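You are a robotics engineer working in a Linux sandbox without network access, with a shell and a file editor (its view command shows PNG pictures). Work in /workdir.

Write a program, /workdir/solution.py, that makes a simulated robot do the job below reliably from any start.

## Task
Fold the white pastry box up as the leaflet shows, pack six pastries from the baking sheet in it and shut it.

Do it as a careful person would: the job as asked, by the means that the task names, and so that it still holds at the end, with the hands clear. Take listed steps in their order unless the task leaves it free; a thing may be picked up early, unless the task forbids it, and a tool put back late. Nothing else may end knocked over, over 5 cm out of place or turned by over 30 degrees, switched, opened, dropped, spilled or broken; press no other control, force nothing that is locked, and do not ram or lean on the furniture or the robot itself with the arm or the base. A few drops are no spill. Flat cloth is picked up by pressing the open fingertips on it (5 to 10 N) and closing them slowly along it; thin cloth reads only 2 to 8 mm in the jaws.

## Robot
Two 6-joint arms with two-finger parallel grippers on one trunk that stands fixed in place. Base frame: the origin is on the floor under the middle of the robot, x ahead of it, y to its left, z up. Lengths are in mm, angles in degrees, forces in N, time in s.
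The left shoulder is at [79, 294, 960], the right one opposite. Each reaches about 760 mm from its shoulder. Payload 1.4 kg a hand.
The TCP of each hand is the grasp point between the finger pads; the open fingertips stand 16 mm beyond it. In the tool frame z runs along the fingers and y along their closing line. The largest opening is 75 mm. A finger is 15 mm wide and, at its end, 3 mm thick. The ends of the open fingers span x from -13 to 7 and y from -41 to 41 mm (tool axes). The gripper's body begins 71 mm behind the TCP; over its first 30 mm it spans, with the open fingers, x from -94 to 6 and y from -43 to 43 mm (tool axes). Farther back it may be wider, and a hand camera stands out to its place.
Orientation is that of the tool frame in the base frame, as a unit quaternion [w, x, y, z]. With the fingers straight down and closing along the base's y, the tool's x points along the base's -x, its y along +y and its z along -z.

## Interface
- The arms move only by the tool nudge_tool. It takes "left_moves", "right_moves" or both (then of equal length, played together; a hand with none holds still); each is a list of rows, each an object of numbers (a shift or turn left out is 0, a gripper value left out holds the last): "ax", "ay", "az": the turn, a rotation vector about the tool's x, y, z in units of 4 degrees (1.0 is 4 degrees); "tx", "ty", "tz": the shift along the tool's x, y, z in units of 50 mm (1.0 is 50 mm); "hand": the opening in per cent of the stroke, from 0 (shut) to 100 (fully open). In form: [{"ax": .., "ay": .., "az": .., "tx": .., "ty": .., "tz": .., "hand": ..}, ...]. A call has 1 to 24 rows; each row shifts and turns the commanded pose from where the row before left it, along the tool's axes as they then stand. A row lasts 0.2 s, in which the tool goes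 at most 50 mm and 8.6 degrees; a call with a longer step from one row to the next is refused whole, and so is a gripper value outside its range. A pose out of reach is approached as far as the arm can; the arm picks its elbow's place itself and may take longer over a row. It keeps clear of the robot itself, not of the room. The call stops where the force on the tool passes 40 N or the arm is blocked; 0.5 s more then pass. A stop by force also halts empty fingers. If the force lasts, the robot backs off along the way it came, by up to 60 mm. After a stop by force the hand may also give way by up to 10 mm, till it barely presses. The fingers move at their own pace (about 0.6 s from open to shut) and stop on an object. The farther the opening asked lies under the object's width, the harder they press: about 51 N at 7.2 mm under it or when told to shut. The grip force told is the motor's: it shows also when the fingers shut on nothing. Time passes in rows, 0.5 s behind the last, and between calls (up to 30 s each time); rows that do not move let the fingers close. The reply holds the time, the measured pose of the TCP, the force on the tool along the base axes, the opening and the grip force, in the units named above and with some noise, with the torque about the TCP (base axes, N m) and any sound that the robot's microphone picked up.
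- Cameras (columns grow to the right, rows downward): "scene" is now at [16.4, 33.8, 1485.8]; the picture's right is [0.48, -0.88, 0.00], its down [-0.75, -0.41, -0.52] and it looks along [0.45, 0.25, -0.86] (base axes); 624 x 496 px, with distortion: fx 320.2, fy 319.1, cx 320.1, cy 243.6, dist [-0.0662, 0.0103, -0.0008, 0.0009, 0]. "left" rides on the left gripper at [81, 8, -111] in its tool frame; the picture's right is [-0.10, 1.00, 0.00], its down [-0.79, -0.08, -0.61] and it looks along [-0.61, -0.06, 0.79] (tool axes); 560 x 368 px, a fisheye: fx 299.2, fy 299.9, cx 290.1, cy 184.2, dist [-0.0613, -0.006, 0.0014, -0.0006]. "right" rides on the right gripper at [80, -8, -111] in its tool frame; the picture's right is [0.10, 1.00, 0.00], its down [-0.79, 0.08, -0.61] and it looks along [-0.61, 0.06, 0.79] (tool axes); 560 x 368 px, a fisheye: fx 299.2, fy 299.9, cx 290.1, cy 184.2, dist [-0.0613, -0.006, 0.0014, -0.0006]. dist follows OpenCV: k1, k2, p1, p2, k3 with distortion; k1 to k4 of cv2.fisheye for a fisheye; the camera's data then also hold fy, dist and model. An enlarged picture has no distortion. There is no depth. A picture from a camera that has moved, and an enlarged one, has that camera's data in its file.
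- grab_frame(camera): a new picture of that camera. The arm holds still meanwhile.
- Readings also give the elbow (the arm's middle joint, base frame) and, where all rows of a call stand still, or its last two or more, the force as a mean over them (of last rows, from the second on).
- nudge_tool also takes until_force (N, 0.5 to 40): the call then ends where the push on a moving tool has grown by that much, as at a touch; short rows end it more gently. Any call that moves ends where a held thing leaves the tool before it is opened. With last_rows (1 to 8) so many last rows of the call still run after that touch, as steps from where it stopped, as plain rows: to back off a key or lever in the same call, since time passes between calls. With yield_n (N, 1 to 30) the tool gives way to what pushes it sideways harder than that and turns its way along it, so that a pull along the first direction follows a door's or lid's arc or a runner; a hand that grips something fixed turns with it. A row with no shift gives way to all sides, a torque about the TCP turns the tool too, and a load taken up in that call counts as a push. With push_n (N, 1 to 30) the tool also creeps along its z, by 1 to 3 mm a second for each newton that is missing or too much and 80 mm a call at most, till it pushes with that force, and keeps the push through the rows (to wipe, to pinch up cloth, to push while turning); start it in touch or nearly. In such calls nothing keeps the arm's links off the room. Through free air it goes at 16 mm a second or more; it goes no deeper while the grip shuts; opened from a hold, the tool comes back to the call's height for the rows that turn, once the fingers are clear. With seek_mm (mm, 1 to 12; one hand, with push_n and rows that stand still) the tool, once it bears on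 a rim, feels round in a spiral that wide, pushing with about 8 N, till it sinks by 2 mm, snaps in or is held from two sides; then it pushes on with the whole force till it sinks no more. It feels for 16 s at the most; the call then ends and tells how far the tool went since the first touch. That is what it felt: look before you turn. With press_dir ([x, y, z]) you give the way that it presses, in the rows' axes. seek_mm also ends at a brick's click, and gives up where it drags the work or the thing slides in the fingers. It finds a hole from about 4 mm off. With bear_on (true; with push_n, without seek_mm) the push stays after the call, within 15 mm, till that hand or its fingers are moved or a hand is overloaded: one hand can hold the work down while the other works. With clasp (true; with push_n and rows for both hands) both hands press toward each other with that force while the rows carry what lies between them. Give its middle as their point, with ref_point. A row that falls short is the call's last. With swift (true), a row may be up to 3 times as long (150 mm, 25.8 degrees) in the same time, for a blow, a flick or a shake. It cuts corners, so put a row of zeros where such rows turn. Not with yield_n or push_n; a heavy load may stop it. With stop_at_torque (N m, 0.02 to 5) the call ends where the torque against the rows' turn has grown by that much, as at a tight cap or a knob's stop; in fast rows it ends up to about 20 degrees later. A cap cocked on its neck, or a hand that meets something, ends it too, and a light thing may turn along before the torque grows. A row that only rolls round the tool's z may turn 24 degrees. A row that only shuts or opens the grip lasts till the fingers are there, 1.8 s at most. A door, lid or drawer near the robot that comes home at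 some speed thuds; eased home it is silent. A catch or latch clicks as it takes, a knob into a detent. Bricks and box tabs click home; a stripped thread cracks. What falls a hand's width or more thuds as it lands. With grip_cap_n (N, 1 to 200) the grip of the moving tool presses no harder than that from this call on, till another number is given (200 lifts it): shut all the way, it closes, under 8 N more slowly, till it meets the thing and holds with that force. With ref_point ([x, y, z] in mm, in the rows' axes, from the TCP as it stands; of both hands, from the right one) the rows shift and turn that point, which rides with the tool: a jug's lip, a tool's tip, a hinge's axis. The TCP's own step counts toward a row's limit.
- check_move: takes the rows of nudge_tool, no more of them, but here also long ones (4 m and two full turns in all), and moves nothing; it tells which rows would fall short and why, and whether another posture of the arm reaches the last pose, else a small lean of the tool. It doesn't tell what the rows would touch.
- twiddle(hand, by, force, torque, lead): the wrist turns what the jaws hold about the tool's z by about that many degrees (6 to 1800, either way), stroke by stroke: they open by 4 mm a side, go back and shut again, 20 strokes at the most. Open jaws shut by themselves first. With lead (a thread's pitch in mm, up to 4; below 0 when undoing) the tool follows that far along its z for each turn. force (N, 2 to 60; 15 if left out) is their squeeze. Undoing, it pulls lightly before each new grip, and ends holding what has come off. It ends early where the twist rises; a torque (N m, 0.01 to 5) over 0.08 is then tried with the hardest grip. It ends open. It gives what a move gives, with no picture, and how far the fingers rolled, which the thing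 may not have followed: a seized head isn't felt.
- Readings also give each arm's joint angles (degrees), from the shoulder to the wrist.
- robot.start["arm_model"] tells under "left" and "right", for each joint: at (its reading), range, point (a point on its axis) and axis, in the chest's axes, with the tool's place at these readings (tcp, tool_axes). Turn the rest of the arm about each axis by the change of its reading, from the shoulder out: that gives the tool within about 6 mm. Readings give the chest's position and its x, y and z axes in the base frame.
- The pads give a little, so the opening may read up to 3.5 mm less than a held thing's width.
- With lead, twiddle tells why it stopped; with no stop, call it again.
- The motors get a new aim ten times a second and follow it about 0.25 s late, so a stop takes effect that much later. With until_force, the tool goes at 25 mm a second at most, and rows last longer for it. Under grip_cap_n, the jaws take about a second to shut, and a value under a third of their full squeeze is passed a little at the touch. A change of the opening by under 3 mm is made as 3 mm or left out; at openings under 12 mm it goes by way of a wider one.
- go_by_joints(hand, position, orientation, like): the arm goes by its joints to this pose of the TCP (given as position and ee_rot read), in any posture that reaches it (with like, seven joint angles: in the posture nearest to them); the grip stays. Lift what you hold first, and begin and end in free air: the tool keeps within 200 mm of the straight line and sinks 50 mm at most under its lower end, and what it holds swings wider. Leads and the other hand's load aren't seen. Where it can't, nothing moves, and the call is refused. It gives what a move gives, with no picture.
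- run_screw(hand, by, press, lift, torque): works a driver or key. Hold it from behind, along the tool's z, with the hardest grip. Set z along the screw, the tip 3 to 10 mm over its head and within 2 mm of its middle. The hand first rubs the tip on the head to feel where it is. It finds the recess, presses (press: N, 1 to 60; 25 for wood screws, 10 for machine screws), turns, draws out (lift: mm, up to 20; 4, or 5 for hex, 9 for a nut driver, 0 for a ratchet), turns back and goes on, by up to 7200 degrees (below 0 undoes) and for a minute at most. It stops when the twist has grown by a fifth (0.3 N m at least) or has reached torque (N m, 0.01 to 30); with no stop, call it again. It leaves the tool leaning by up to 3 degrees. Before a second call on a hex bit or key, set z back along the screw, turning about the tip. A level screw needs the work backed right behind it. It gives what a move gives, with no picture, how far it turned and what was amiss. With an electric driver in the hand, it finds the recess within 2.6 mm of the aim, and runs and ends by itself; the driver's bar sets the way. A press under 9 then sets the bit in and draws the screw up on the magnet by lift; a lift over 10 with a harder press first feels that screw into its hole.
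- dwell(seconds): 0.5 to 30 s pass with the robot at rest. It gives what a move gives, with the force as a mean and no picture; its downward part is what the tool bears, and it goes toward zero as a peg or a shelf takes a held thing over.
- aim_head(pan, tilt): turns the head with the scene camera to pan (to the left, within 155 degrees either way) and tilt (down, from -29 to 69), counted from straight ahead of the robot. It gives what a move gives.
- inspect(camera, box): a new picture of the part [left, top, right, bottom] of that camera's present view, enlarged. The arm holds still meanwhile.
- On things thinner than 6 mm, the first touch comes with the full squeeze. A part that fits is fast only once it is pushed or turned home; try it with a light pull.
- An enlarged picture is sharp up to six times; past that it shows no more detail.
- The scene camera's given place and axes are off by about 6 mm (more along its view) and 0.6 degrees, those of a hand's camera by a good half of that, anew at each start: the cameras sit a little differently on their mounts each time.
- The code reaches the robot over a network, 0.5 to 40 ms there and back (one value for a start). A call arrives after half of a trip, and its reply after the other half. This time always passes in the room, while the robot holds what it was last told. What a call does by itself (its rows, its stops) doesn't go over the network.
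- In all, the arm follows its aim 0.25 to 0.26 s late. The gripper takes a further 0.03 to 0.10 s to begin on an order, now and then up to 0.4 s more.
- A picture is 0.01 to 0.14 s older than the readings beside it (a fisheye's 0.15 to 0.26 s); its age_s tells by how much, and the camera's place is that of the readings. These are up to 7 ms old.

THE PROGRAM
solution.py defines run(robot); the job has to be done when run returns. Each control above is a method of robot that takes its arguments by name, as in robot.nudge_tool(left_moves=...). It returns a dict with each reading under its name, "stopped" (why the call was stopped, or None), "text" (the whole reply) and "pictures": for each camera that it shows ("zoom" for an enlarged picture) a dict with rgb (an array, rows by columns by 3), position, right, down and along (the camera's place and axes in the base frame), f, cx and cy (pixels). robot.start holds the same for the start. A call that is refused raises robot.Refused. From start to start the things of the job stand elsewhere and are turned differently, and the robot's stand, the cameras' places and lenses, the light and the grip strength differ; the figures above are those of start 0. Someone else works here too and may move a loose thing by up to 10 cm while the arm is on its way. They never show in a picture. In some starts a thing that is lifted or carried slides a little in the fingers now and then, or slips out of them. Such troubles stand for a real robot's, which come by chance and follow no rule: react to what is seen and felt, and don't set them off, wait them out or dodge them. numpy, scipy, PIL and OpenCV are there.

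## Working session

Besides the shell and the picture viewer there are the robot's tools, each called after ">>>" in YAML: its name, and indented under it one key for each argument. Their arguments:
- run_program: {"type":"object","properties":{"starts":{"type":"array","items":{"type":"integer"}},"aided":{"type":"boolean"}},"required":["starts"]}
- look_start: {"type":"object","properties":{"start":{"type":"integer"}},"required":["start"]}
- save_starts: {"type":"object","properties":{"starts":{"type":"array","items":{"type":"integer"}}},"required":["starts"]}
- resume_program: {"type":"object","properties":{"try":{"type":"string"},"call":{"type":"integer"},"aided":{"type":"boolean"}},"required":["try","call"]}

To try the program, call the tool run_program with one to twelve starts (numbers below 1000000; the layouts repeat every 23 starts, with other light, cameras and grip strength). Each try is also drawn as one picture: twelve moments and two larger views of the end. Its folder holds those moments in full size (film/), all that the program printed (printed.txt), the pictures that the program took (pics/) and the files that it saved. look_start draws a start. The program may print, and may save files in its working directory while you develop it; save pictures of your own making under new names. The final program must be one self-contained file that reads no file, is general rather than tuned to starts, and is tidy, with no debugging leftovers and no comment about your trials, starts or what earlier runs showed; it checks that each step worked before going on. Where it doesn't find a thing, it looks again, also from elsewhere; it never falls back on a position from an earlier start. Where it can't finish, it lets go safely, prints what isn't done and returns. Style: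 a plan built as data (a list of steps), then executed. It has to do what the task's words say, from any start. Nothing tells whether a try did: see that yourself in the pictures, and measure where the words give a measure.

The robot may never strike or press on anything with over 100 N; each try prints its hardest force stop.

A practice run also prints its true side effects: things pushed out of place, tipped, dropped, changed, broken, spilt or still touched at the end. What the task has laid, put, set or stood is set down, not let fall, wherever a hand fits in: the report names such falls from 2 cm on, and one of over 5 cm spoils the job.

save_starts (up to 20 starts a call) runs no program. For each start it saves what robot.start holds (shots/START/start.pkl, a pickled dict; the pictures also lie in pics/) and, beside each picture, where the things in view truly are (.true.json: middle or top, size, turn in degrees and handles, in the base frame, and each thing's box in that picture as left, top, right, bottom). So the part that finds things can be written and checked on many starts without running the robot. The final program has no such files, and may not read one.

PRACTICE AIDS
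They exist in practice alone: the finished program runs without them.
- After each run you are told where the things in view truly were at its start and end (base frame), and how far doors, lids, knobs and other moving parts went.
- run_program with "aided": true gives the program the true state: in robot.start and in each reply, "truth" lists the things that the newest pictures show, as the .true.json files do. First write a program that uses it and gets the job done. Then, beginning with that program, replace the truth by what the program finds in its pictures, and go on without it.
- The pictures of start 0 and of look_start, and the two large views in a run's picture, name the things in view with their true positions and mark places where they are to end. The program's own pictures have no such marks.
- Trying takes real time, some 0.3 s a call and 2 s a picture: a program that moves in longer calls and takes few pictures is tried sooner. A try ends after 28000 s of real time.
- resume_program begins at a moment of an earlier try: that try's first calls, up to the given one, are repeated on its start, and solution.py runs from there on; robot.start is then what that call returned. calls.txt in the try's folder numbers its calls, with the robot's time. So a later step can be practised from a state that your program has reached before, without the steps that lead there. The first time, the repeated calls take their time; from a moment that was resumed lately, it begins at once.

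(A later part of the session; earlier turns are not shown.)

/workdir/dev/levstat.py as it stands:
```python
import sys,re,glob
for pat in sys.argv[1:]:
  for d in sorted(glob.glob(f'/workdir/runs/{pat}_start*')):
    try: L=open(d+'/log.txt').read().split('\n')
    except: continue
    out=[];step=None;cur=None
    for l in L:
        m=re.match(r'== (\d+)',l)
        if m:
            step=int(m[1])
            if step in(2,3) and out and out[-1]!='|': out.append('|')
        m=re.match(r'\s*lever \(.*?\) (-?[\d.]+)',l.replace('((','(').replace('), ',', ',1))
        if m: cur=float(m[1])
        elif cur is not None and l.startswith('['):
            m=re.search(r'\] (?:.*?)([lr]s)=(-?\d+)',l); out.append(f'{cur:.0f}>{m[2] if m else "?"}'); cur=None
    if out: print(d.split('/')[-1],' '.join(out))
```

>>> run_program:
  starts: [28,31,33,35]
  aided: true

```text
start 28: the program ran to its end; ended at 1441 s after 785 calls; force stops 0; side effects: none; picture: runs/081_start28/film.png
truly, at the start (base frame, mm): white pastry box middle [417.0, 296.0, 741.0], turned -68.0 degrees; pastry middle [416.0, -70.0, 753.0], turned 99.0 degrees; white pastry box inside top [418.0, 296.0, 743.0], turned -68.0 degrees; pastry middle [345.0, -37.0, 753.0], turned -139.0 degrees; pastry middle [378.0, 33.0, 753.0], turned 130.0 degrees; pastry middle [383.0, -141.0, 753.0], turned -161.0 degrees; pastry middle [448.0, 1.0, 753.0], turned -88.0 degrees; pastry middle [312.0, -108.0, 753.0], turned 106.0 degrees; white pastry box front wall middle [326.0, 258.0, 741.0], turned to -0.0 degrees (shut 90.0, open 0.0); white pastry box wall top middle [303.0, 248.0, 741.0], turned to -0.0 degrees (shut 90.0, open 0.0); white pastry box inner wall middle [280.0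, 239.0, 741.0], turned to 0.0 degrees (shut 90.0, open 0.0); white pastry box right front ear middle [371.0, 144.0, 741.0], turned to -0.0 degrees (shut 90.0, open 0.0); white pastry box right side middle [464.0, 182.0, 741.0], turned to 0.0 degrees (shut 90.0, open 0.0); white pastry box left front ear middle [277.0, 371.0, 741.0], turned to -0.0 degrees (shut 90.0, open 0.0); baking sheet middle [380.0, -54.0, 744.0], turned -115.0 degrees; white pastry box left side middle [370.0, 409.0, 741.0], turned to 0.0 degrees (shut 90.0, open 0.0)
truly, at the end (base frame, mm): white pastry box middle [436.0, 233.0, 741.0], turned 26.0 degrees; white pastry box inside top [435.0, 234.0, 743.0], turned 26.0 degrees; pastry middle [449.0, 210.0, 752.0], turned 173.0 degrees; pastry middle [404.0, 185.0, 752.0], turned -171.0 degrees; white pastry box back wall middle [402.0, 302.0, 763.0], turned to 87.2 degrees (shut 90.0, open 0.0); white pastry box lid middle [433.0, 239.0, 781.0], turned to 95.4 degrees (shut 90.0, open 0.0); white pastry box right lid wing middle [521.0, 280.0, 765.0], turned to 91.4 degrees (shut 90.0, open 0.0); white pastry box left lid wing middle [347.0, 194.0, 765.0], turned to 91.6 degrees (shut 90.0, open 0.0); white pastry box right side middle [527.0, 277.0, 763.0], turned to 89.7 degrees (shut 90.0, open 0.0); white pastry box left side middle [345.0, 188.0, 763.0], turned to 89.7 degrees (shut 90.0, open 0.0); white pastry box wall top middle [469.0, 167.0, 785.0], turned to 82.0 degrees (shut 90.0, open 0.0); white pastry box lid flap middle [465.0, 174.0, 761.0], turned to 84.0 degrees (shut 90.0, open 0.0); white pastry box inner wall middle [467.0, 170.0, 764.0], turned to 97.1 degrees (shut 90.0, open 0.0); white pastry box front wall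 middle [470.0, 164.0, 763.0], turned to 89.4 degrees (shut 90.0, open 0.0); red t-shirt middle [611.0, 758.0, 778.0], its own corners (two of the hem, then the upper outer ends) [[611.0, 684.0, 741.0], [597.0, 757.0, 741.0], [704.0, 811.0, 741.0], [526.0, 708.0, 741.0]], the middle of its top edge [620.0, 837.0, 747.0], 19% lying open
truly, parts that move: white pastry box front wall turns from 90 (shut) to 0 (open) degrees: -0 at the start, -2.1 to 90.8 on the way, 89.4 at the end; white pastry box wall top turns from 90 (shut) to 0 (open) degrees: -0 at the start, -1.5 to 98.1 on the way, 82 at the end; white pastry box inner wall turns from 90 (shut) to 0 (open) degrees: 0 at the start, -1.5 to 110.1 on the way, 97.1 at the end; white pastry box right front ear turns from 90 (shut) to 0 (open) degrees: -0 at the start, -36.8 to 151.1 on the way, 89.5 at the end; white pastry box right side turns from 90 (shut) to 0 (open) degrees: 0 at the start, 0 to 150.2 on the way, 89.7 at the end; white pastry box left front ear turns from 90 (shut) to 0 (open) degrees: -0 at the start, -34 to 150.8 on the way, 89.5 at the end; white pastry box left side turns from 90 (shut) to 0 (open) degrees: 0 at the start, 0 to 149.6 on the way, 89.7 at the end; white pastry box left back ear turns from 90 (shut) to 0 (open) degrees: 0 at the start, -34.6 to 151.5 on the way, 89.3 at the end
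prise a side up: a move was stopped in row 7 (left hand): the held thing left the tool; the commanded pose is now the measured one
fold the right front ear in: a move was stopped in row 6 (right hand): the arm was blocked (hand on something outside); the commanded pose is now the measured one
fold the front wall up: a move was stopped in row 20 (left hand): the arm was blocked; the commanded pose is now the measured one
pack six pastries: the fingers missed the pastry
shut the lid: the box has slid away
all done

start 31: the program ran to its end; ended at 1343 s after 713 calls; force stops 0; side effects: none; picture: runs/081_start31/film.png
truly, at the start (base frame, mm): white pastry box middle [460.0, 289.0, 741.0], turned -4.0 degrees; pastry middle [506.0, -73.0, 753.0], turned 112.0 degrees; white pastry box inside top [461.0, 290.0, 743.0], turned -4.0 degrees; pastry middle [430.0, -57.0, 753.0], turned -126.0 degrees; pastry middle [446.0, 19.0, 753.0], turned 142.0 degrees; pastry middle [414.0, -133.0, 753.0], turned 118.0 degrees; pastry middle [490.0, -150.0, 753.0], turned -148.0 degrees; pastry middle [522.0, 3.0, 753.0], turned -76.0 degrees; white pastry box left front ear middle [331.0, 197.0, 741.0], turned to -0.0 degrees (shut 90.0, open 0.0); white pastry box left side middle [338.0, 297.0, 741.0], turned to 0.0 degrees (shut 90.0, open 0.0); baking sheet middle [468.0, -65.0, 744.0], turned -102.0 degrees; white pastry box inner wall middle [451.0, 142.0, 741.0], turned to 0.0 degrees (shut 90.0, open 0.0); white pastry box wall top middle [453.0, 166.0, 741.0], turned to -0.0 degrees (shut 90.0, open 0.0); white pastry box front wall middle [454.0, 191.0, 741.0], turned to -0.0 degrees (shut 90.0, open 0.0); white pastry box left back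 ear middle [344.0, 394.0, 741.0], turned to 0.0 degrees (shut 90.0, open 0.0); white pastry box back wall middle [467.0, 387.0, 741.0], turned to -0.0 degrees (shut 90.0, open 0.0)
truly, at the end (base frame, mm): white pastry box middle [411.0, 246.0, 741.0], turned 28.0 degrees; white pastry box inside top [410.0, 248.0, 743.0], turned 28.0 degrees; pastry middle [471.0, 254.0, 752.0], turned 142.0 degrees; pastry middle [424.0, 223.0, 752.0], turned 124.0 degrees; pastry middle [373.0, 200.0, 752.0], turned -96.0 degrees; white pastry box back wall middle [375.0, 315.0, 763.0], turned to 87.2 degrees (shut 90.0, open 0.0); white pastry box left back ear middle [308.0, 275.0, 763.0], turned to 89.5 degrees (shut 90.0, open 0.0); white pastry box lid middle [408.0, 252.0, 781.0], turned to 95.4 degrees (shut 90.0, open 0.0); white pastry box right lid wing middle [494.0, 296.0, 765.0], turned to 91.9 degrees (shut 90.0, open 0.0); white pastry box left lid wing middle [323.0, 205.0, 765.0], turned to 91.6 degrees (shut 90.0, open 0.0); white pastry box right side middle [501.0, 294.0, 763.0], turned to 89.7 degrees (shut 90.0, open 0.0); white pastry box left side middle [321.0, 199.0, 763.0], turned to 89.7 degrees (shut 90.0, open 0.0); white pastry box wall top middle [445.0, 181.0, 785.0], turned to 82.5 degrees (shut 90.0, open 0.0); white pastry box lid flap middle [441.0, 189.0, 761.0], turned to 84.2 degrees (shut 90.0, open 0.0); white pastry box inner wall middle [444.0, 185.0, 764.0], turned to 96.5 degrees (shut 90.0, open 0.0); white pastry box front wall middle [447.0, 178.0, 763.0], turned to 89.4 degrees (shut 90.0, open 0.0)
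truly, parts that move: white pastry box left front ear turns from 90 (shut) to 0 (open) degrees: -0 at the start, -33.8 to 150.4 on the way, 89.5 at the end; white pastry box left side turns from 90 (shut) to 0 (open) degrees: 0 at the start, 0 to 149.5 on the way, 89.7 at the end; white pastry box inner wall turns from 90 (shut) to 0 (open) degrees: 0 at the start, 0 to 111.9 on the way, 96.5 at the end; white pastry box wall top turns from 90 (shut) to 0 (open) degrees: -0 at the start, -0 to 98 on the way, 82.5 at the end; white pastry box front wall turns from 90 (shut) to 0 (open) degrees: -0 at the start, -1.8 to 90.8 on the way, 89.4 at the end; white pastry box left back ear turns from 90 (shut) to 0 (open) degrees: 0 at the start, -34.4 to 150.3 on the way, 89.5 at the end; white pastry box back wall turns from 90 (shut) to 0 (open) degrees: -0 at the start, -0.9 to 90.6 on the way, 87.2 at the end; white pastry box left lid wing turns from 90 (shut) to 0 (open) degrees: 0 at the start, 0 to 158.7 on the way, 91.6 at the end
shut the lid: the box has slid away
all done

start 33: the program ran to its end; ended at 1266 s after 681 calls; force stops 0; side effects: none; picture: runs/081_start33/film.png
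truly, at the start (base frame, mm): white pastry box middle [436.0, 282.0, 741.0], turned -111.0 degrees; pastry middle [411.0, -128.0, 753.0], turned -157.0 degrees; white pastry box inside top [437.0, 281.0, 743.0], turned -111.0 degrees; pastry middle [393.0, 46.0, 753.0], turned 134.0 degrees; pastry middle [338.0, -100.0, 753.0], turned 110.0 degrees; pastry middle [466.0, 18.0, 753.0], turned -84.0 degrees; pastry middle [366.0, -27.0, 753.0], turned -135.0 degrees; pastry middle [438.0, -55.0, 753.0], turned 103.0 degrees; white pastry box right front ear middle [299.0, 202.0, 741.0], turned to -0.0 degrees (shut 90.0, open 0.0); white pastry box right side middle [392.0, 166.0, 741.0], turned to 0.0 degrees (shut 90.0, open 0.0); white pastry box front wall middle [344.0, 316.0, 741.0], turned to -0.0 degrees (shut 90.0, open 0.0); white pastry box wall top middle [320.0, 325.0, 741.0], turned to -0.0 degrees (shut 90.0, open 0.0); white pastry box inner wall middle [297.0, 333.0, 741.0], turned to -0.0 degrees (shut 90.0, open 0.0); white pastry box right back ear middle [484.0, 132.0, 741.0], turned to 0.0 degrees (shut 90.0, open 0.0); white pastry box back wall middle [528.0, 247.0, 741.0], turned to -0.0 degrees (shut 90.0, open 0.0); white pastry box left front ear middle [385.0, 432.0, 741.0], turned to -0.0 degrees (shut 90.0, open 0.0)
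truly, at the end (base frame, mm): white pastry box middle [430.0, 248.0, 741.0], turned 26.0 degrees; pastry middle [464.0, 311.0, 752.0], turned -91.0 degrees; white pastry box inside top [430.0, 250.0, 743.0], turned 26.0 degrees; pastry middle [415.0, 279.0, 752.0], turned -28.0 degrees; pastry middle [361.0, 257.0, 752.0], turned -59.0 degrees; pastry middle [492.0, 255.0, 752.0], turned 178.0 degrees; pastry middle [443.0, 224.0, 752.0], turned 164.0 degrees; pastry middle [390.0, 201.0, 752.0], turned -107.0 degrees; white pastry box back wall middle [396.0, 318.0, 763.0], turned to 87.2 degrees (shut 90.0, open 0.0); white pastry box left back ear middle [329.0, 280.0, 763.0], turned to 89.4 degrees (shut 90.0, open 0.0); white pastry box lid middle [427.0, 255.0, 781.0], turned to 95.4 degrees (shut 90.0, open 0.0); white pastry box left lid wing middle [342.0, 210.0, 765.0], turned to 91.1 degrees (shut 90.0, open 0.0); white pastry box right lid wing middle [515.0, 296.0, 765.0], turned to 92.0 degrees (shut 90.0, open 0.0); white pastry box left side middle [339.0, 203.0, 763.0], turned to 89.7 degrees (shut 90.0, open 0.0); white pastry box right side middle [521.0, 294.0, 763.0], turned to 89.7 degrees (shut 90.0, open 0.0); white pastry box wall top middle [463.0, 183.0, 785.0], turned to 84.2 degrees (shut 90.0, open 0.0)
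truly, parts that move: white pastry box right front ear turns from 90 (shut) to 0 (open) degrees: -0 at the start, -33.7 to 149.5 on the way, 89.5 at the end; white pastry box right side turns from 90 (shut) to 0 (open) degrees: 0 at the start, 0 to 149.5 on the way, 89.7 at the end; white pastry box front wall turns from 90 (shut) to 0 (open) degrees: -0 at the start, -2.1 to 90.8 on the way, 89.3 at the end; white pastry box wall top turns from 90 (shut) to 0 (open) degrees: -0 at the start, -0 to 97.7 on the way, 84.2 at the end; white pastry box inner wall turns from 90 (shut) to 0 (open) degrees: -0 at the start, -0 to 110.4 on the way, 95 at the end; white pastry box right back ear turns from 90 (shut) to 0 (open) degrees: 0 at the start, -34.3 to 150.3 on the way, 89.3 at the end; white pastry box back wall turns from 90 (shut) to 0 (open) degrees: -0 at the start, -1.1 to 90.6 on the way, 87.2 at the end; white pastry box left front ear turns from 90 (shut) to 0 (open) degrees: -0 at the start, -33.2 to 150.1 on the way, 89.5 at the end
all done

start 35: the program ran to its end; ended at 1339 s after 704 calls; force stops 1, the hardest at 40 N; side effects: none; picture: runs/081_start35/film.png
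truly, at the start (base frame, mm): white pastry box middle [441.0, 244.0, 741.0], turned -89.0 degrees; pastry middle [465.0, -193.0, 753.0], turned 143.0 degrees; white pastry box inside top [442.0, 244.0, 743.0], turned -89.0 degrees; pastry middle [365.0, -145.0, 753.0], turned 174.0 degrees; pastry middle [491.0, -267.0, 753.0], turned -117.0 degrees; pastry middle [417.0, -293.0, 753.0], turned 150.0 degrees; pastry middle [439.0, -119.0, 753.0], turned -44.0 degrees; pastry middle [391.0, -219.0, 753.0], turned -95.0 degrees; white pastry box right front ear middle [343.0, 119.0, 741.0], turned to -0.0 degrees (shut 90.0, open 0.0); baking sheet middle [428.0, -206.0, 744.0], turned -71.0 degrees; white pastry box right side middle [443.0, 121.0, 741.0], turned to 0.0 degrees (shut 90.0, open 0.0); white pastry box inner wall middle [293.0, 242.0, 741.0], turned to 0.0 degrees (shut 90.0, open 0.0); white pastry box wall top middle [318.0, 242.0, 741.0], turned to -0.0 degrees (shut 90.0, open 0.0); white pastry box front wall middle [342.0, 242.0, 741.0], turned to -0.0 degrees (shut 90.0, open 0.0); white pastry box right back ear middle [540.0, 123.0, 741.0], turned to 0.0 degrees (shut 90.0, open 0.0); white pastry box left front ear middle [338.0, 365.0, 741.0], turned to -0.0 degrees (shut 90.0, open 0.0)
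truly, at the end (base frame, mm): white pastry box middle [435.0, 235.0, 741.0], turned 27.0 degrees; pastry middle [468.0, 289.0, 752.0], turned 91.0 degrees; white pastry box inside top [434.0, 237.0, 743.0], turned 27.0 degrees; pastry middle [421.0, 266.0, 752.0], turned -162.0 degrees; pastry middle [366.0, 249.0, 752.0], turned -117.0 degrees; pastry middle [500.0, 240.0, 752.0], turned -5.0 degrees; pastry middle [450.0, 214.0, 752.0], turned -15.0 degrees; pastry middle [398.0, 190.0, 752.0], turned 180.0 degrees; white pastry box back wall middle [399.0, 304.0, 763.0], turned to 87.2 degrees (shut 90.0, open 0.0); white pastry box left back ear middle [332.0, 265.0, 763.0], turned to 89.5 degrees (shut 90.0, open 0.0); white pastry box lid middle [432.0, 242.0, 781.0], turned to 95.4 degrees (shut 90.0, open 0.0); white pastry box right lid wing middle [518.0, 284.0, 765.0], turned to 91.7 degrees (shut 90.0, open 0.0); red t-shirt middle [610.0, 608.0, 778.0], its own corners (two of the hem, then the upper outer ends) [[611.0, 534.0, 741.0], [597.0, 607.0, 741.0], [704.0, 661.0, 741.0], [526.0, 558.0, 741.0]], the middle of its top edge [620.0, 687.0, 747.0], 19% lying open; white pastry box left lid wing middle [347.0, 195.0, 765.0], turned to 91.5 degrees (shut 90.0, open 0.0); white pastry box right side middle [525.0, 282.0, 763.0], turned to 89.7 degrees (shut 90.0, open 0.0); white pastry box left side middle [345.0, 189.0, 763.0], turned to 89.7 degrees (shut 90.0, open 0.0)
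truly, parts that move: white pastry box right front ear turns from 90 (shut) to 0 (open) degrees: -0 at the start, -36.5 to 150.3 on the way, 89.5 at the end; white pastry box right side turns from 90 (shut) to 0 (open) degrees: 0 at the start, 0 to 150.2 on the way, 89.7 at the end; white pastry box inner wall turns from 90 (shut) to 0 (open) degrees: 0 at the start, 0 to 111.4 on the way, 96.2 at the end; white pastry box wall top turns from 90 (shut) to 0 (open) degrees: -0 at the start, -0.1 to 98.6 on the way, 82.8 at the end; white pastry box front wall turns from 90 (shut) to 0 (open) degrees: -0 at the start, -1.3 to 90.8 on the way, 89.4 at the end; white pastry box right back ear turns from 90 (shut) to 0 (open) degrees: 0 at the start, -37.1 to 148.6 on the way, 89.4 at the end; white pastry box left front ear turns from 90 (shut) to 0 (open) degrees: -0 at the start, -41.2 to 149.6 on the way, 89.5 at the end; white pastry box left side turns from 90 (shut) to 0 (open) degrees: 0 at the start, 0 to 151.4 on the way, 89.7 at the end
prise the right side up: a move was stopped in row 5 (left hand): the force on the tool passed its limit at 40 N (the readings are from after the stop); the commanded pose is now the measured one
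all done
```

```bash
cd /workdir; dev/sum 081; python3 dev/levstat.py 081; for s in 28 31; do echo "--- $s"; W=190 dev/lg 081_$s 18 19; done
```

```text
--- 081_start28: 0:0 1:46 2:71 3:71 4:95 5:135 6:149 7:185 8:234 9:257 10:293 11:381 12:431 13:458 14:485 15:513 16:540 17:583 18:711 99:785 
      1 FAILED prise a side up a move was stopped in row 7 (left hand): the held thing left the tool; the commanded pose is now the measured one
      1 FAILED fold the right front ear in a move was stopped in row 6 (right hand): the arm was blocked (hand on something outside); the commanded 
      1 FAILED fold the front wall up a move was stopped in row 20 (left hand): the arm was blocked; the commanded pose is now the measured one
      1 FAILED pack six pastries the fingers missed the pastry
      1 FAILED shut the lid the box has slid away
      1 [785 1430s] q255/296 [422.9 244.5  27.6] rbe=78 bw=86 l=95 llw=78 lf=61 | err [ 0.9 -0.   0.1] rbe-12 llw-13 lf-23 WRONG wt=82 rs=90 ls=90 l
      1 ALL DONE
      1 end 1430s real 2614s
--- 081_start31: 0:0 1:47 2:82 3:82 4:118 5:146 6:160 7:192 8:214 9:235 10:269 11:296 12:345 13:372 14:399 15:427 16:454 17:496 18:626 99:713 
      1 FAILED shut the lid the box has slid away
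      1 [666 1238s] q318/451 [422.7 240.6  27.1] bw=54 l=1 rlw=105 llw=83 lf=62 | err [-0.7  0.2 -0.1] lf+5 l-22 rlw+13 llw-8 bw+18 WRONG lbe=90 bw=
      1 [713 1331s] q256/291 [422.6 240.7  27. ] rbe=78 bw=87 l=97 rlw=79 lf=58 | err [-0.6  0.2 -0. ] rbe-11 rlw-13 llw-9 WRONG ls=90 wt=82 lbe=90 
      1 ALL DONE
      1 end 1331s real 2504s
--- 081_start33: 0:0 1:47 2:72 3:108 4:108 5:136 6:150 7:183 8:205 9:226 10:261 11:288 12:343 13:370 14:397 15:425 16:452 17:495 18:623 99:681 
      1 [681 1266s] q258/299 [424.6 254.2  27.2] rbe=77 bw=87 l=95 llw=78 lf=63 | err [ 0.6 -0.4 -0. ] rbe-12 llw-13 rlw+4 WRONG rs=90 rbe=89 bw=87 
      1 ALL DONE
      1 end 1266s real 2367s
--- 081_start35: 0:0 1:50 2:76 3:76 4:127 5:155 6:169 7:204 8:240 9:262 10:286 11:312 12:362 13:389 14:416 15:457 16:484 17:514 18:645 99:704 
      1 FAILED prise the right side up a move was stopped in row 5 (left hand): the force on the tool passed its limit at 40 N (the readings are fro
      1 [704 1339s] q250/293 [425.1 236.2  27.2] rbe=78 bw=86 l=95 rlw=100 llw=78 lf=61 | err [ 0.7  0.  -0.1] rbe-12 rlw+8 llw-13 WRONG rs=90 rbe=8
      1 ALL DONE
      1 end 1339s real 2499s
081_start28 0>7 7>29 | 0>9 9>32
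081_start31 0>9 9>30 | 0>13 13>38
081_start33 0>14 14>40 | 0>15 15>35 |
081_start35 0>11 11>29 | 0>8 8>10 10>23
--- 28
== 18 shut the lid (call 711)
 pose [427.1 237.5 26.3] here margin 11.5 of 1
 raised [60. 10. 28.] [ 0.1 -3. 1.6] 
 raised [76. 11. 28.] [-0.2 -1.4 2.5] 
 raised [88. 14. 32.] [-0.7 -4.3 3.1] 
 raised [90. 28. 38.] [-0.4 -4. 4.4] 
 raised [90. 43. 44.] [ 0. -4.3 4.1] 
 raised [90. 57. 46.] [-1.3 0.2 -1.1] 
 glance (163, 208) None true [-5. 6.5 0.7 44.9 58.9]
FAILED shut the lid the box has slid away
[738 1335s] q404/452 [422.8 244.4 27.1] bw=39 l=17 lf=60 | err [ 0.8 0.5 -0.1] l-5 bw+4
 pose [422.8 244.4 27.1] here margin 11.5 of 1
 raised [44. 17. 28.] [-1.5 -3.3 -0.9] 
 raised [60. 17. 28.] [ 0.4 -3.2 -2.3] 
 raised [76. 17. 28.] [ 1.2 -1.1 -2.6] 
 raised [88. 17. 32.] [ 0.4 -0.1 -5. ] 
 raised [90. 28. 38.] [ 0.4 1.4 -6. ] 
 raised [90. 43. 44.] [ 0.8 2.1 -5.9] 
 raised [90. 57. 46.] [ 0.4 1.5 -4.3] 
 glance (148, 238) [-0.9 1.9 0. 90.7 54.4] true [-1.8 1.6 -0.1 35.5 60.2]
 tuck (-40, -50) 50 16.6
 over [-1.2 1.7 1.1] 
 first [ 0. -0.6 2. ] [-3. 0.7 -2.5] 
 touch [-1.4 0.8 -1.9] 
 handed 
 bend [63. 44. 38. 0.] miss [-0.1 -1. ] F [ 0.5 -0.7 -1.3] 
 glance (118, 148) [ 0.1 -1. 0.4 90.7 61.8] true [-0.3 -1.7 0.3 90.6 62.5]
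 lower -0.6
 bend [66. 42. 27. 0.] miss [4.4 0.1] F [ 0.3 -0.4 -1.1] 
 bend [66. 29. 27. 0.4] miss [1.3 0.4] F [ 0.1 -0.2 -1.3] 
 bend [66. 19. 27. 1.] miss [-2.4 -1.5] F [ 0.8 0.3 -1.8] 
 bend [66. 9. 27. 2.6] miss [-0.1 1.2] F [ 0.9 2. -2.4] 
 bend [67. -7. 27. 7.5] miss [-0.6 1.7] F [ 0.8 6.2 -3.3] 
 bend [73. -6. 25. 8.] miss [ 0.3 -1.9] F [ 0.9 7.3 -3.8] 
 bend [79. -5. 24. 8.] miss [-0.6 -0.2] F [ 0.8 7.4 -2.8] 
 home 82 [ 1.3 -0.6 -3. ] 
 home 86 [-0.5 -1.1 -2.9] 
 home 90 [ 0.2 -2.1 -7.4] 
[785 1430s] q255/296 [422.9 244.5 27.6] rbe=78 bw=86 l=95 llw=78 lf=61 | err [ 0.9 -0. 0.1] rbe-12 llw-13 lf-23 WRONG wt=82 rs=90 ls=90 lbe=89 llw=92 bw=87 rbe=89 l=95 rlw=91 lf=84
ALL DONE
--- 31
== 18 shut the lid (call 626)
 pose [425. 240. 27.] margin 8.5 of 1
 take ('left side', 43.1, 1, 0, 0=14.0), 89)
 pinch 2.4 [-2.2 2.9 -2.3] [-0.1 -0.6 2.1]
[638 1197s] q340/383 [426.5 234.6 26.4] ls=89 | err [-0.5 0.7 0.1] 
 pose [426.5 234.6 26.4] here margin 11.5 of 1
 raised [60. 10. 28.] [-1.3 -4.5 3.2] 
 raised [76. 11. 28.] [-1.7 -4. 3.5] 
 raised [88. 14. 32.] [-1.8 -3.8 5. ] 
 raised [90. 28. 38.] [-1.2 -5.3 5.1] 
 raised [90. 43. 44.] [-1.1 -5.2 5.9] 
 raised [90. 57. 46.] [-1.5 2.6 -0.7] 
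 glance (164, 205) None true [-3.2 5.6 0.8 43.5 60.1]
FAILED shut the lid the box has slid away
[666 1238s] q318/451 [422.7 240.6 27.1] bw=54 l=1 rlw=105 llw=83 lf=62 | err [-0.7 0.2 -0.1] lf+5 l-22 rlw+13 llw-8 bw+18 WRONG lbe=90 bw=36 llw=92 l=23 lf=57 rlw=92 rs=89 rbe=90
 pose [422.7 240.6 27.1] here margin 11.5 of 1
 raised [60. 10. 28.] [-2.1 -4.6 1.3] 
 raised [76. 11. 28.] [-1.9 -2.4 0.8] 
 raised [88. 14. 32.] [-2.5 -1.2 -0.9] 
 raised [90. 28. 38.] [-2.4 0.8 -0.2] 
 raised [90. 43. 44.] [-1.9 0.4 -2.3] 
 raised [90. 57. 46.] [-2.3 -0.8 -1.7] 
 glance (145, 232) [-0.8 1.9 -0.2 90.6 53. ] true [-0.3 1.4 -0.1 36.3 64.7]
 tuck (-40, -50) 50 17.6
 over [-2.7 1.8 -2.3] 
 first [ 0. -0.4 4.8] [-2.6 0.2 -5. ] 
 touch [-3. 0.2 -3.1] 
 handed 
 bend [63. 44. 38. 0.] miss [1. 0.2] F [-0.6 -0.7 -0.5] 
 glance (120, 154) [ 0.6 -1.2 0.4 90.8 63.1] true [ 1.4 -2.2 0.3 90.6 63.9]
 lower 1.0
 bend [66. 42. 27. 0.] miss [3.5 0. ] F [-0. -0.3 -0.9] 
 bend [66. 29. 27. 0.4] miss [ 0.4 -0.9] F [ 0.1 0. -1.2] 
 bend [66. 19. 27. 1.] miss [-1.8 -0.3] F [-0. 0.3 -1.2] 
 bend [66. 9. 27. 2.6] miss [-0.3 1.1] F [ 0.1 2. -2.1] 
 bend [67. -7. 27. 7.5] miss [1.5 2.7] F [ 0.3 6.6 -3.4] 
 bend [73. -6. 25. 8.] miss [1.4 1.3] F [-0.5 7.4 -2.7] 
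 bend [79. -5. 24. 8.] miss [0.2 0.3] F [-0.6 7.6 -1.8] 
 home 82 [ 0.5 -0.2 -2.1] 
 home 86 [-1.2 -1.1 -2.5] 
 home 90 [-1. -2.1 -6.4] 
[713 1331s] q256/291 [422.6 240.7 27. ] rbe=78 bw=87 l=97 rlw=79 lf=58 | err [-0.6 0.2 -0. ] rbe-11 rlw-13 llw-9 WRONG ls=90 wt=82 lbe=90 bw=87 llw=92 l=95 rlw=92 rs=90 rbe=89
ALL DONE
```

```bash
cd /workdir; cat src/e_eyes.py
```

```text
# ---------------------------------------------------------------- pastries

PASTRY_HEIGHT = 19.0
PASTRY = np.array([(radius * np.cos(a), radius * np.sin(a), z) for radius, z in ((16, -9), (19.5, -5), (21, 0), (19.5, 4), (13, 9))
                   for a in np.arange(32) * np.pi / 16])
SHEET_FLOOR = TABLE + 4


def find_pastries(view, middle, reach, cell):
    """Middles of the round, golden things within reach of a point, with the tint of each."""
    steps = np.arange(-reach, reach + cell, cell)
    level = SHEET_FLOOR + PASTRY_HEIGHT / 2
    grid = np.dstack([*np.meshgrid(middle[0] + steps, middle[1] + steps, indexing="ij"), np.full((len(steps),) * 2, level)])
    pixels = view.pixels(grid)
    tint, red, _ = (sample(image, pixels) for image in colours(view))
    seen = (sample(view.hidden, pixels, 1) == 0).astype(np.float32)
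    offsets = np.arange(-int(36 / cell), int(36 / cell) + 1) * cell
    radius = np.hypot(offsets, offsets[:, None])

    def mean(image, shape):
        shape = shape.astype(np.float32) / shape.sum()
        share = cv2.filter2D(seen, -1, shape, borderType=cv2.BORDER_CONSTANT)
        return np.where(share > 0.4, cv2.filter2D(image * seen, -1, shape, borderType=cv2.BORDER_CONSTANT) / (share + 1e-6), np.nan)

    disc, ring = radius < 17, (radius > 27) & (radius < 35)
    core = mean(tint, disc)
    contrast = np.nan_to_num((mean(tint, ring) - core) * (mean(red, disc) < np.median(red) + 0.2)) * seen
    found = []
    while contrast.max() > 0.25:
        peak = np.unravel_index(np.argmax(contrast), contrast.shape)
        away = np.linalg.norm(grid - grid[peak], axis=-1)
        dough = np.argwhere((away < 29) & (tint < core[peak] + 0.4 * contrast[peak]) & (seen > 0))
        found.append((grid[0, 0] + cell * np.r_[(dough.mean(0)), 0], core[peak]))
        contrast[away < 36] = 0
    return found


def fit_pastry(view, place, reach=20):
    """The middle near that place at which a pastry's outline fits the picture best, or None."""
    rim, steps = PASTRY[ConvexHull(view.pixels(place + PASTRY)).vertices], np.arange(-reach, reach + 1.0)
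    middles, image = place + np.array(list(product(steps, steps, [0]))), card_map(view)
    inner, outer = (view.pixels(middles[:, None] + rim * scale) for scale in (0.88, 1.12))
    fit = (np.clip(sample(image, outer) - sample(image, inner), 0, 0.4) * (sample(view.hidden, outer, 1) == 0)).mean(1)
    return middles[fit.argmax()] if fit.max() > 0.23 else None


# ---------------------------------------------------------------- measuring the arms' errors

@dataclass
class HandShot:
    """A hand camera's picture with what is needed to place it once the arm's errors are known."""
    arm: Arm
    angles: np.ndarray
    read: View

    def view(self, offset, mount):
        tcp, axes = self.arm.chain(self.angles + offset)[:2]
        place, frame = self.arm.camera
        return replace(self.read, place=tcp + axes @ (place + mount[:3]), axes=axes @ turn(mount[3:]) @ frame)


def viewpoints(arm, box, count=8):
    """Widely differing poses from which the hand's camera sees the box, in a short order."""
    random, found, cloud = np.random.default_rng(1), [], box.cloud()
    for _ in range(2500):
        seen = box.at(random.uniform(-60, 60), random.uniform(-110, 110), 0)
        axes = downward(arm.bearing(seen) + random.uniform(-75, 75), random.uniform(-20, 30), random.uniform(-50, 50))
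        along = axes @ arm.camera[1][:, 2]
        aim = Aim(seen - along * random.uniform(220, 330) + axes @ (TIP - arm.camera[0]), axes, STROKE)
        hull = aim.hull()
        free = hull[:, 2].min() > TABLE + 55 and hull[:, 0].min() > 200 and arm.room.spare(hull) > 25 and aim.clearance(cloud) > 35
        if along[2] < -0.55 and free:
            angles = arm.angles_for(aim, None, 12)
            found += [(aim, angles[0])] if angles else []
        if len(found) == 80:
            break
    if len(found) < count:
        raise Failed(f"the {arm.name} hand cannot look at the box")
    angles = np.array([q for _, q in found])
    picked = [np.argmin(np.linalg.norm(angles - angles.mean(0), axis=1))]
    while len(picked) < count:
        picked.append(np.argmax(np.linalg.norm(angles[:, None] - angles[picked], axis=-1).min(1)))
    order = [picked.pop(0)]
    while picked:
        order.append(picked.pop(np.argmin(np.abs(angles[picked] - angles[order[-1]]).max(1))))
    return [found[index][0] for index in order]


def fit_arms(arms, sightings, box):
    """Joint offsets and camera mounts, and the blank's true pose, from views that were fitted with the blank at `box`."""
    spread = np.r_[np.tile([1, 0.8, 0.8, 2, 1.5, 2, 3, 3, 3, 0.3, 0.3, 0.3], 2), 15, 15, 2]
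    roots = [np.linalg.cholesky(np.linalg.inv(np.linalg.inv(fit.information) + np.diag([0.6] * 3 + [0.15] * 3) ** 2)).T
             for _, fit in sightings]

    def split(values):
        return {arm: (values[12 * i:12 * i + 6], values[12 * i + 6:12 * i + 12]) for i, arm in enumerate(arms)}, box.moved(values[24:])

    def misfit(values):
        errors, true_box = split(values)
        parts = [values / spread]
        for (shot, fit), root in zip(sightings, roots):
            view = shot.view(*errors[shot.arm])
            shift = box.at(true_box.local(view.place)) - fit.view.place
            parts.append(root @ np.r_[shift, turn_of(box.axes @ true_box.axes.T @ view.axes @ fit.view.axes.T)])
        return np.concatenate(parts)

    result = least_squares(misfit, np.zeros(len(spread)), x_scale=spread, loss="soft_l1", f_scale=2.0, max_nfev=12)
    log('  arms rms', np.sqrt(np.mean(result.fun[len(spread):] ** 2)), 'n', len(sightings), result.x[:6], result.x[12:18], result.x[24:])  #D
    return split(result.x)


# ---------------------------------------------------------------- looking

HEAD_POSES = [(14, 58), (30, 58), (-5, 58), (14, 45), (14, 68)]
HEAD_ERROR = [10, 10, 8, 0.7, 0.7, 1.2]


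class Eyes:
    """The cameras, and what they have shown of the table."""

    def __init__(self, body):
        self.body = body
        self.error = np.zeros(6)        # what the head camera's given pose is off by
        self.room = self.wide = None

    def placed(self, picture):
        view = View.of(picture).moved(self.error)
        view.hidden = paint(view, [part for arm in self.body.arms for part in arm_parts(arm)], 2)
        return view

    def overview(self):
        self.wide = self.placed(self.body.robot.grab_frame(camera="scene")["pictures"]["scene"])
        return self.wide

    def close_up(self, box):
        pixels = self.wide.pixels(np.vstack([box.on(name, FACES[name]) for name in PANELS]))
        size = vec(*self.wide.rgb.shape[1::-1])
        half = size * min(0.5, ((np.ptp(pixels, axis=0) / 2 + 12) / size).max())
        middle = np.clip((pixels.min(0) + pixels.max(0)) / 2, half, size - half)
        corners = [int(value) for value in (*(middle - half), *(middle + half))]
        return self.placed(self.body.robot.inspect(camera="scene", box=corners)["pictures"]["zoom"])

    def hand_shot(self, arm):
        view = View.of(self.body.robot.grab_frame(camera=arm.name)["pictures"][arm.name])
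        axes = view.axes @ arm.camera[1].T
        tcp = view.place - axes @ arm.camera[0]
        view.hidden = paint(view, [part @ axes.T + tcp for part in hand_parts(arm.gap)], 9)
        arm.note(tcp, axes, arm.q)
        return HandShot(arm, arm.true_angles() - arm.offset, view)

    def chart(self, box):
        self.room = Room(self.overview())
        self.room.update(self.wide, box)
        for arm in self.body.arms:
            arm.room = self.room

    def survey(self):
        """Find the flat blank, wherever it lies."""
        for pan, tilt in HEAD_POSES:
            self.body.take(self.body.robot.aim_head(pan=pan, tilt=tilt))
            room = Room(self.overview())
            for pose in room.search(self.wide, Box(430, 200, 0), np.arange(0, 360, 5), 400)[:2]:
                view = self.close_up(pose)
                box = fit_box(room, view, pose, {}, (14, 9, 5, 3)).box
                if fit_view(room, view, box, HEAD_ERROR).good(120):
                    self.chart(box)
                    return box
        raise Failed("the blank is not to be seen")

    def lies_still(self, box):
        fit = fit_box(self.room, self.close_up(box), box, {}, (14, 9, 5, 3))
        return fit.box.apart(box) < 5 and fit_view(self.room, fit.view, box, HEAD_ERROR).good(120)

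    def calibrate(self, box):
        """Look at the flat blank from both hands, and bring the arms and the head's camera into one frame by it."""
        body, sightings = self.body, []
        for arm in body.arms:
            good = []
            for aim in viewpoints(arm, box):
                body.travel({arm: aim}, rest=1)
                shot = self.hand_shot(arm)
                fit = fit_view(self.room, shot.view(arm.offset, arm.mount), box, [10, 10, 10, 3, 3, 3])
                log('  ', arm.name, fit.matched, fit.expected, fit.view.place - shot.read.place)  #D
                good += [(shot, fit)] if fit.good(80, 0.35) else []
            body.park(arm)
            if len(good) < 4 or not self.lies_still(box):
                raise Failed(f"the {arm.name} hand did not see the blank where it lay")
            sightings += good
        errors, true_box = fit_arms(body.arms, sightings, box)
        for arm in body.arms:
            arm.offset, arm.mount = errors[arm]
            arm.aim = Aim(*arm.pose(), arm.gap)
        view = self.close_up(box)
        change = true_box.axes @ box.axes.T
        view = replace(view, place=true_box.at(box.local(view.place)), axes=change @ view.axes)
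        fit, given = fit_view(self.room, view, true_box, HEAD_ERROR), View.of(view.lens)
        self.error = np.r_[fit.view.place - given.place, turn_of(fit.view.axes @ given.axes.T)]
        log('  head', self.error, fit.matched, fit.expected)  #D
        self.chart(true_box)
        return true_box

    def measure(self, view, box, doubts):
        """Fit the box to the picture; `doubts` gives the range of each fold that may have changed."""
        if box.rolled() and "inner wall" in doubts:
            rolled = self.measure(view, box, {name: span for name, span in doubts.items() if name not in ROLLED})
            sprung = self.measure(view, box.folded({"inner wall": 60}), doubts)
            return sprung if sprung.merit() > rolled.merit() + 10 else rolled
        first = fit_box(self.room, view, box, {}, (12, 8, 5), apart_from(doubts))
        box = first.box if first.good(70, 0.5) else fit_box(self.room, view, box, {}, (12, 8, 5)).box
        for name in filter(doubts.get, NAMES):
            box = box.folded({name: scan_fold(self.room, view, box, name, *doubts[name])})
        locked = box.locked()
        loose = {name: 4 if name in doubts else 1.5 for name in NAMES if (name in doubts or box.fold(name)) and name not in locked}
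        return fit_box(self.room, view, box.folded(locked), loose, (5, 3, 2, 2))

    def guesses(self, shapes):
        """Rounds of poses to fit from: where the box should lie, then its silhouettes nearby, then anywhere."""
        yield shapes
        for turns, radius, count in ((np.arange(-30, 31, 6), 160, 2), (np.arange(0, 360, 5), 400, 6)):
            yield from zip(*[self.room.search(self.wide, shape, turns, radius)[:count] for shape in shapes])

    def remeasure(self, fit):
        """The fit, or a clearly better one in which any of the folds has changed."""
        folds = {name: (angle - 30, angle + 30) for name, angle in fit.box.folds.items() if angle and name not in fit.box.locked()}
        other = self.measure(fit.view, fit.box, folds)
        return other if other.merit() > fit.merit() + 6 else fit

    def find(self, last, box, doubts):
        """The box as it now is, given how it last showed and how it should be by now."""
        changes = {name: box.fold(name) - last.fold(name) for name in doubts}
        shares = (0, 0.5, 1) if max(map(abs, changes.values()), default=0) > 6 else (0,)
        shapes = [box.folded({name: box.fold(name) - share * change for name, change in changes.items()}) for share in shares]
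        self.overview()
        best = framed = None
        for number, poses in enumerate(self.guesses(shapes)):
            fits = []
            for pose in poses:
                if framed is None or pose.apart(framed) > 50:
                    view, framed = self.close_up(pose), pose
                starts = [pose] + ([scan_pose(self.room, view, pose, apart_from(doubts))] if number else [])
                fits += [self.measure(view, start, doubts) for start in starts]
                if max(fits, key=Fit.merit).good(150, 0.9):
                    break
            fit = max(fits, key=Fit.merit)
            fit = fit if fit.good(150, 0.95) else self.remeasure(fit)
            best = max(fit, best or fit, key=Fit.merit)
            self.quality = best.matched, best.expected  #D
            if best.good(100, 0.68 if number else 0.9):
                self.room.update(self.wide, best.box)
                return best.box
        raise Failed("the box is not to be seen")

    def glance(self, box, doubts):
        """The box as far as it shows past the hands, or None where it is not as expected."""
        fit = self.measure(self.close_up(box), box, doubts)
        self.quality = fit.matched, fit.expected  #D
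        if fit.expected < 50:
            return box
        return fit.box if fit.good(0, 0.5) and fit.box.apart(box) < 8 else None

    def resting(self, view, box, found):
        """The pastries among those found that lie on the table, each at the level of what it lies on."""
        def floor(place):
            return TABLE + CARD if box.holds(place) else SHEET_FLOOR if lookup(self.room.free, place) < -26 else TABLE

        return [view.onto(place, floor(place) + PASTRY_HEIGHT / 2) for place, _ in found
                if lookup(self.room.inside, place) > 10 or box.holds(place)]

    def pastries(self, box):
        """The pastries that the last overview shows."""
        found = find_pastries(self.wide, (450, 50), 520, CELL / 2)
        return self.resting(self.wide, box, [(place, tint) for place, tint in found if tint < self.room.tint - 0.12])

    def hand_view(self, arm):
        self.body.go(arm, arm.aim, rest=1)
        return self.hand_shot(arm).view(arm.offset, arm.mount)

    def pastry_near(self, arm, place):
        """The pastry in front of the hand, as its camera sees it."""
        seen = fit_pastry(self.hand_view(arm), place)
        if seen is None:
            raise Failed("the pastry is no longer there")
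        return seen

    def hidden_pastry(self, box, known):
        """A pastry about the box that the head does not see, sought with the hands' cameras."""
        for arm in self.body.arms:
            for aim in viewpoints(arm, box, 4):
                self.body.travel({arm: aim})
                view = self.hand_view(arm)
                for place in self.resting(view, box, find_pastries(view, box.at(0, 0), 220, CELL / 2)):
                    if all(np.linalg.norm(place - other) > 35 for other in known) and fit_pastry(view, place, 8) is not None:
                        self.body.park(arm)
                        return place
            self.body.park(arm)
        raise Failed("no further pastry is to be seen")


class Foresight:
    """Stands in for the eyes in a rehearsal: everything is as expected."""

    def __init__(self, room):
        self.room = room

    def glance(self, box, doubts):
        return box

    def pastry_near(self, arm, place):
        return place

    def hidden_pastry(self, box, known):
        return box.at(0, -150, PASTRY_HEIGHT / 2)
```

```bash
cd /workdir; W=200 dev/lg 081_28 7 7;  W=200 dev/lg 081_28 10 10; W=200 dev/lg 081_35 3 3; W=200 dev/lg 081_28 17 17 | grep -B6 -A3 FAILED
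```

```text
== 7 fold the right front ear in (call 185)
 pose [425. 320. -12.] margin 10.1 of 6
 take ('left side', 43.1, 1, 0, 0=14.0), 89)
 pinch 2.2 [-2.7 0.9 -3.4] [-0.9 -0.8 3.4]
[197 346s] q406/413 [423. 317.7 -12.6] ls=89 | err [ 0.6 -0.2 0.2] 
 pose [423. 317.7 -12.6] here margin 9.5 of 1
FAILED fold the right front ear in a move was stopped in row 6 (right hand): the arm was blocked (hand on something outside); the commanded pose is now the measured one
 reset right False [ 0.1 -0.4 0.5 -0.8 0.3 0.1]
[211 370s] q406/413 [423. 317.9 -12.7] | err [0.6 0. 0.2] 
 pose [423. 317.9 -12.7] here margin 9.5 of 1
 hold (40, -25, 90, (-45, -155)) [-1.5 2.2 2.6] F [ 0.9 0.7 -10. ]
 reset left False [-0. -0. 0. -0. -0. -0.]
 pinch 2.6 [ 0.6 -1.8 -4.5] [-0.5 0.6 1.8]
 bent 151.6 [-0.2 0.3 -4. ] [ 0.1 -0.1 0.2]
[234 422s] q419/429 [424.4 318.2 -12.8] rs=89 rfe=91 | err [ 0.5 -0.2 -0.2] 
== 10 fold the front wall up (call 293)
 pose [420. 375. 6.] margin 4.8 of 45
 take ('left side', 43.1, -1, 0, 0=14.0), 89)
 pinch 2.2 [-3.9 -0.9 -2.8] [-0.3 0.4 2.1]
[305 566s] q373/381 [418.2 374.2 5.7] ls=88 | err [ 1.1 -0.3 0.2] 
 pose [420. 375. 6.] margin 4.8 of 45
 take ('left side', 43.1, 1, 0, 0=14.0), 89)
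 pinch 2.2 [-3.2 -0.3 -2. ] [-0.3 -0.6 1.7]
[317 585s] q371/382 [419. 374.3 5.9] ls=89 | err [ 1.1 -0.3 0.2] 
 pose [420. 375. 6.] margin 4.8 of 45
 take ('left side', 43.1, 1, 0, 0=14.0), 89)
 pinch 2.2 [-2.8 -0.1 -2. ] [-0.3 -0.5 1.9]
[329 604s] q373/383 [421.4 374.1 5.7] ls=88 | err [ 0.9 -0.5 0. ] 
 pose [420. 375. 6.] margin 4.8 of 45
 take ('left side', 43.1, 1, 0, 0=14.0), 89)
 pinch 2.2 [-3.4 0.1 -2.3] [-0.4 -0.7 2. ]
[341 623s] q373/383 [419.6 373.8 5.7] ls=88 | err [ 0.8 -0.4 0.2] 
 pose [420. 375. 6.] margin 4.8 of 45
 take ('left side', 43.1, 1, 0, 0=14.0), 89)
 pinch 2.2 [-2.9 0.4 -2.1] [-0.4 -0.7 2. ]
[353 642s] q371/383 [421.7 374.9 5.8] ls=88 | err [ 0.9 -0.3 0.2] 
 tip (34, 'left side')
 pinch 2.2 [-1.6 -1.5 -1.6] [-0.4 0.6 1.5]
FAILED fold the front wall up a move was stopped in row 20 (left hand): the arm was blocked; the commanded pose is now the measured one
 reset left False [ 0.1 0.1 -0.4 0.5 0.1 0.3]
[367 667s] q362/373 [418.6 382.9 7.6] ls=88 fw=31 | err [1. 0. 0.4] 
 pose [418.6 382.9 7.6] here margin 8.3 of 20
 tip (34, 'left side')
 pinch 2.2 [-2.5 -1.7 -2.6] [-0.1 0.8 2. ]
[381 705s] q364/375 [420.3 384. 7.5] ls=88 fw=52 | err [0.7 0. 0.3] 
== 3 prise the right side up (call 76)
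 pose [400. 290. -92.] margin 12.0 of 1
 take ('left side', 43.1, -1, 0, 20=14.0), 35)
 pinch 2.2 [-1.3 -3.1 0.3] [-1. 0.7 -0.1]
[88 136s] q309/311 [401.8 273.2 -91.1] ls=46 | err [ 0.3 0. -0. ] 
 pose [401.8 273.2 -91.1] here margin 15.0 of 1
ASTRAY left False [ 0.2 0.9 -1.1 0.2 0.1 0. ]
 lever ((25.0), -1) 0.0 exp 51.6 [ 2.4 -2.8 0. ]
 pressed 0.0 gap 59.2 anchor [ 95.6 -23.9 4.8] outer [154.7 -23.7 1.8] F [ 0.1 0.4 -17.3] 
 closed 15.6 gap 47.7 anchor [ 97.5 -21.7 4.2] outer [145.1 -21.6 2. ] F [ -4. -0.2 -16.9] 
 stroke 0.0 gap 38.1 anchor [ 99.2 -20.9 5. ] outer [131.9 -21. 24.5] F [ -4.4 -0.3 -16.4] 
[101 156s] q297/302 [402.9 279.2 -91.5] rs=8 | err [ 0.4 0.3 -0. ] 
 pose [402.9 279.2 -91.5] here margin 15.0 of 1
 lever ((25.0), -1) 7.7 exp 68.0 [0.9 0.8 0. ]
 pressed 0.4 gap 74.7 anchor [ 75.1 -27.8 3.8] outer [149.8 -27.9 2.4] F [ 0.5 0.2 -17. ] 
 closed 7.5 gap 66.6 anchor [ 75.3 -26. 4.2] outer [141.9 -26.3 3.7] F [ -3.7 0.2 -17.3] 
FAILED prise the right side up a move was stopped in row 5 (left hand): the force on the tool passed its limit at 40 N (the readings are from after the stop); the commanded pose is now the measured on
 reset left False [-0.3 -0.4 -0.1 0.2 -0.5 -0.1]
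[114 175s] q295/301 [405.4 286.5 -92. ] rs=10 | err [ 0.2 0.3 -0.2] 
 pose [405.4 286.5 -92. ] here margin 15.0 of 1
 lever ((25.0), -1) 10.2 exp 68.0 [ 2.5 -0.9 0. ]
 pressed 0.1 gap 75.1 anchor [ 77.2 -25.1 4.1] outer [152.3 -24.9 2.6] F [ 0.4 0.1 -17.2] 
 closed 10.1 gap 67.3 anchor [ 75.8 -23.7 3.9] outer [143.1 -23.6 1.7] F [ -2.7 -0. -17.2] 
 stroke 0.1 gap 52.9 anchor [ 79.6 -22.4 5.7] outer [121.4 -22.4 38.1] F [ -3.5 0.4 -16.8] 
[127 196s] q288/293 [406.2 289.2 -92.2] rs=23 | err [-0.1 0.3 -0. ] 
[641 1176s] q328/374 [427.1 237.5 26.3] | err [0.8 0.2 0.2] 
 pose [427.1 237.5 26.3] here margin 15.0 of 1
 pastry left lean 15.0 4.7 [409.7 -56.1 753.5] [ 58. -24. 12.3]
 hand sees [-2. -4.] ('true', array([-0.4, -2.4, -0.5]))
 at [407.7 -60.1 755.1] [ 3.2 -1. 0.6] [-2.9 0.8 -0.5]
 grip 14.1 0.1
FAILED pack six pastries the fingers missed the pastry
[654 1201s] q329/374 [427.1 237.5 26.3] | err [0.9 0.2 0. ] 
 pose [427.1 237.5 26.3] here margin 15.0 of 1
 pastry left lean 15.0 4.7 [387.6 23.7 753.5] [ 58. -24. 12.3]
```

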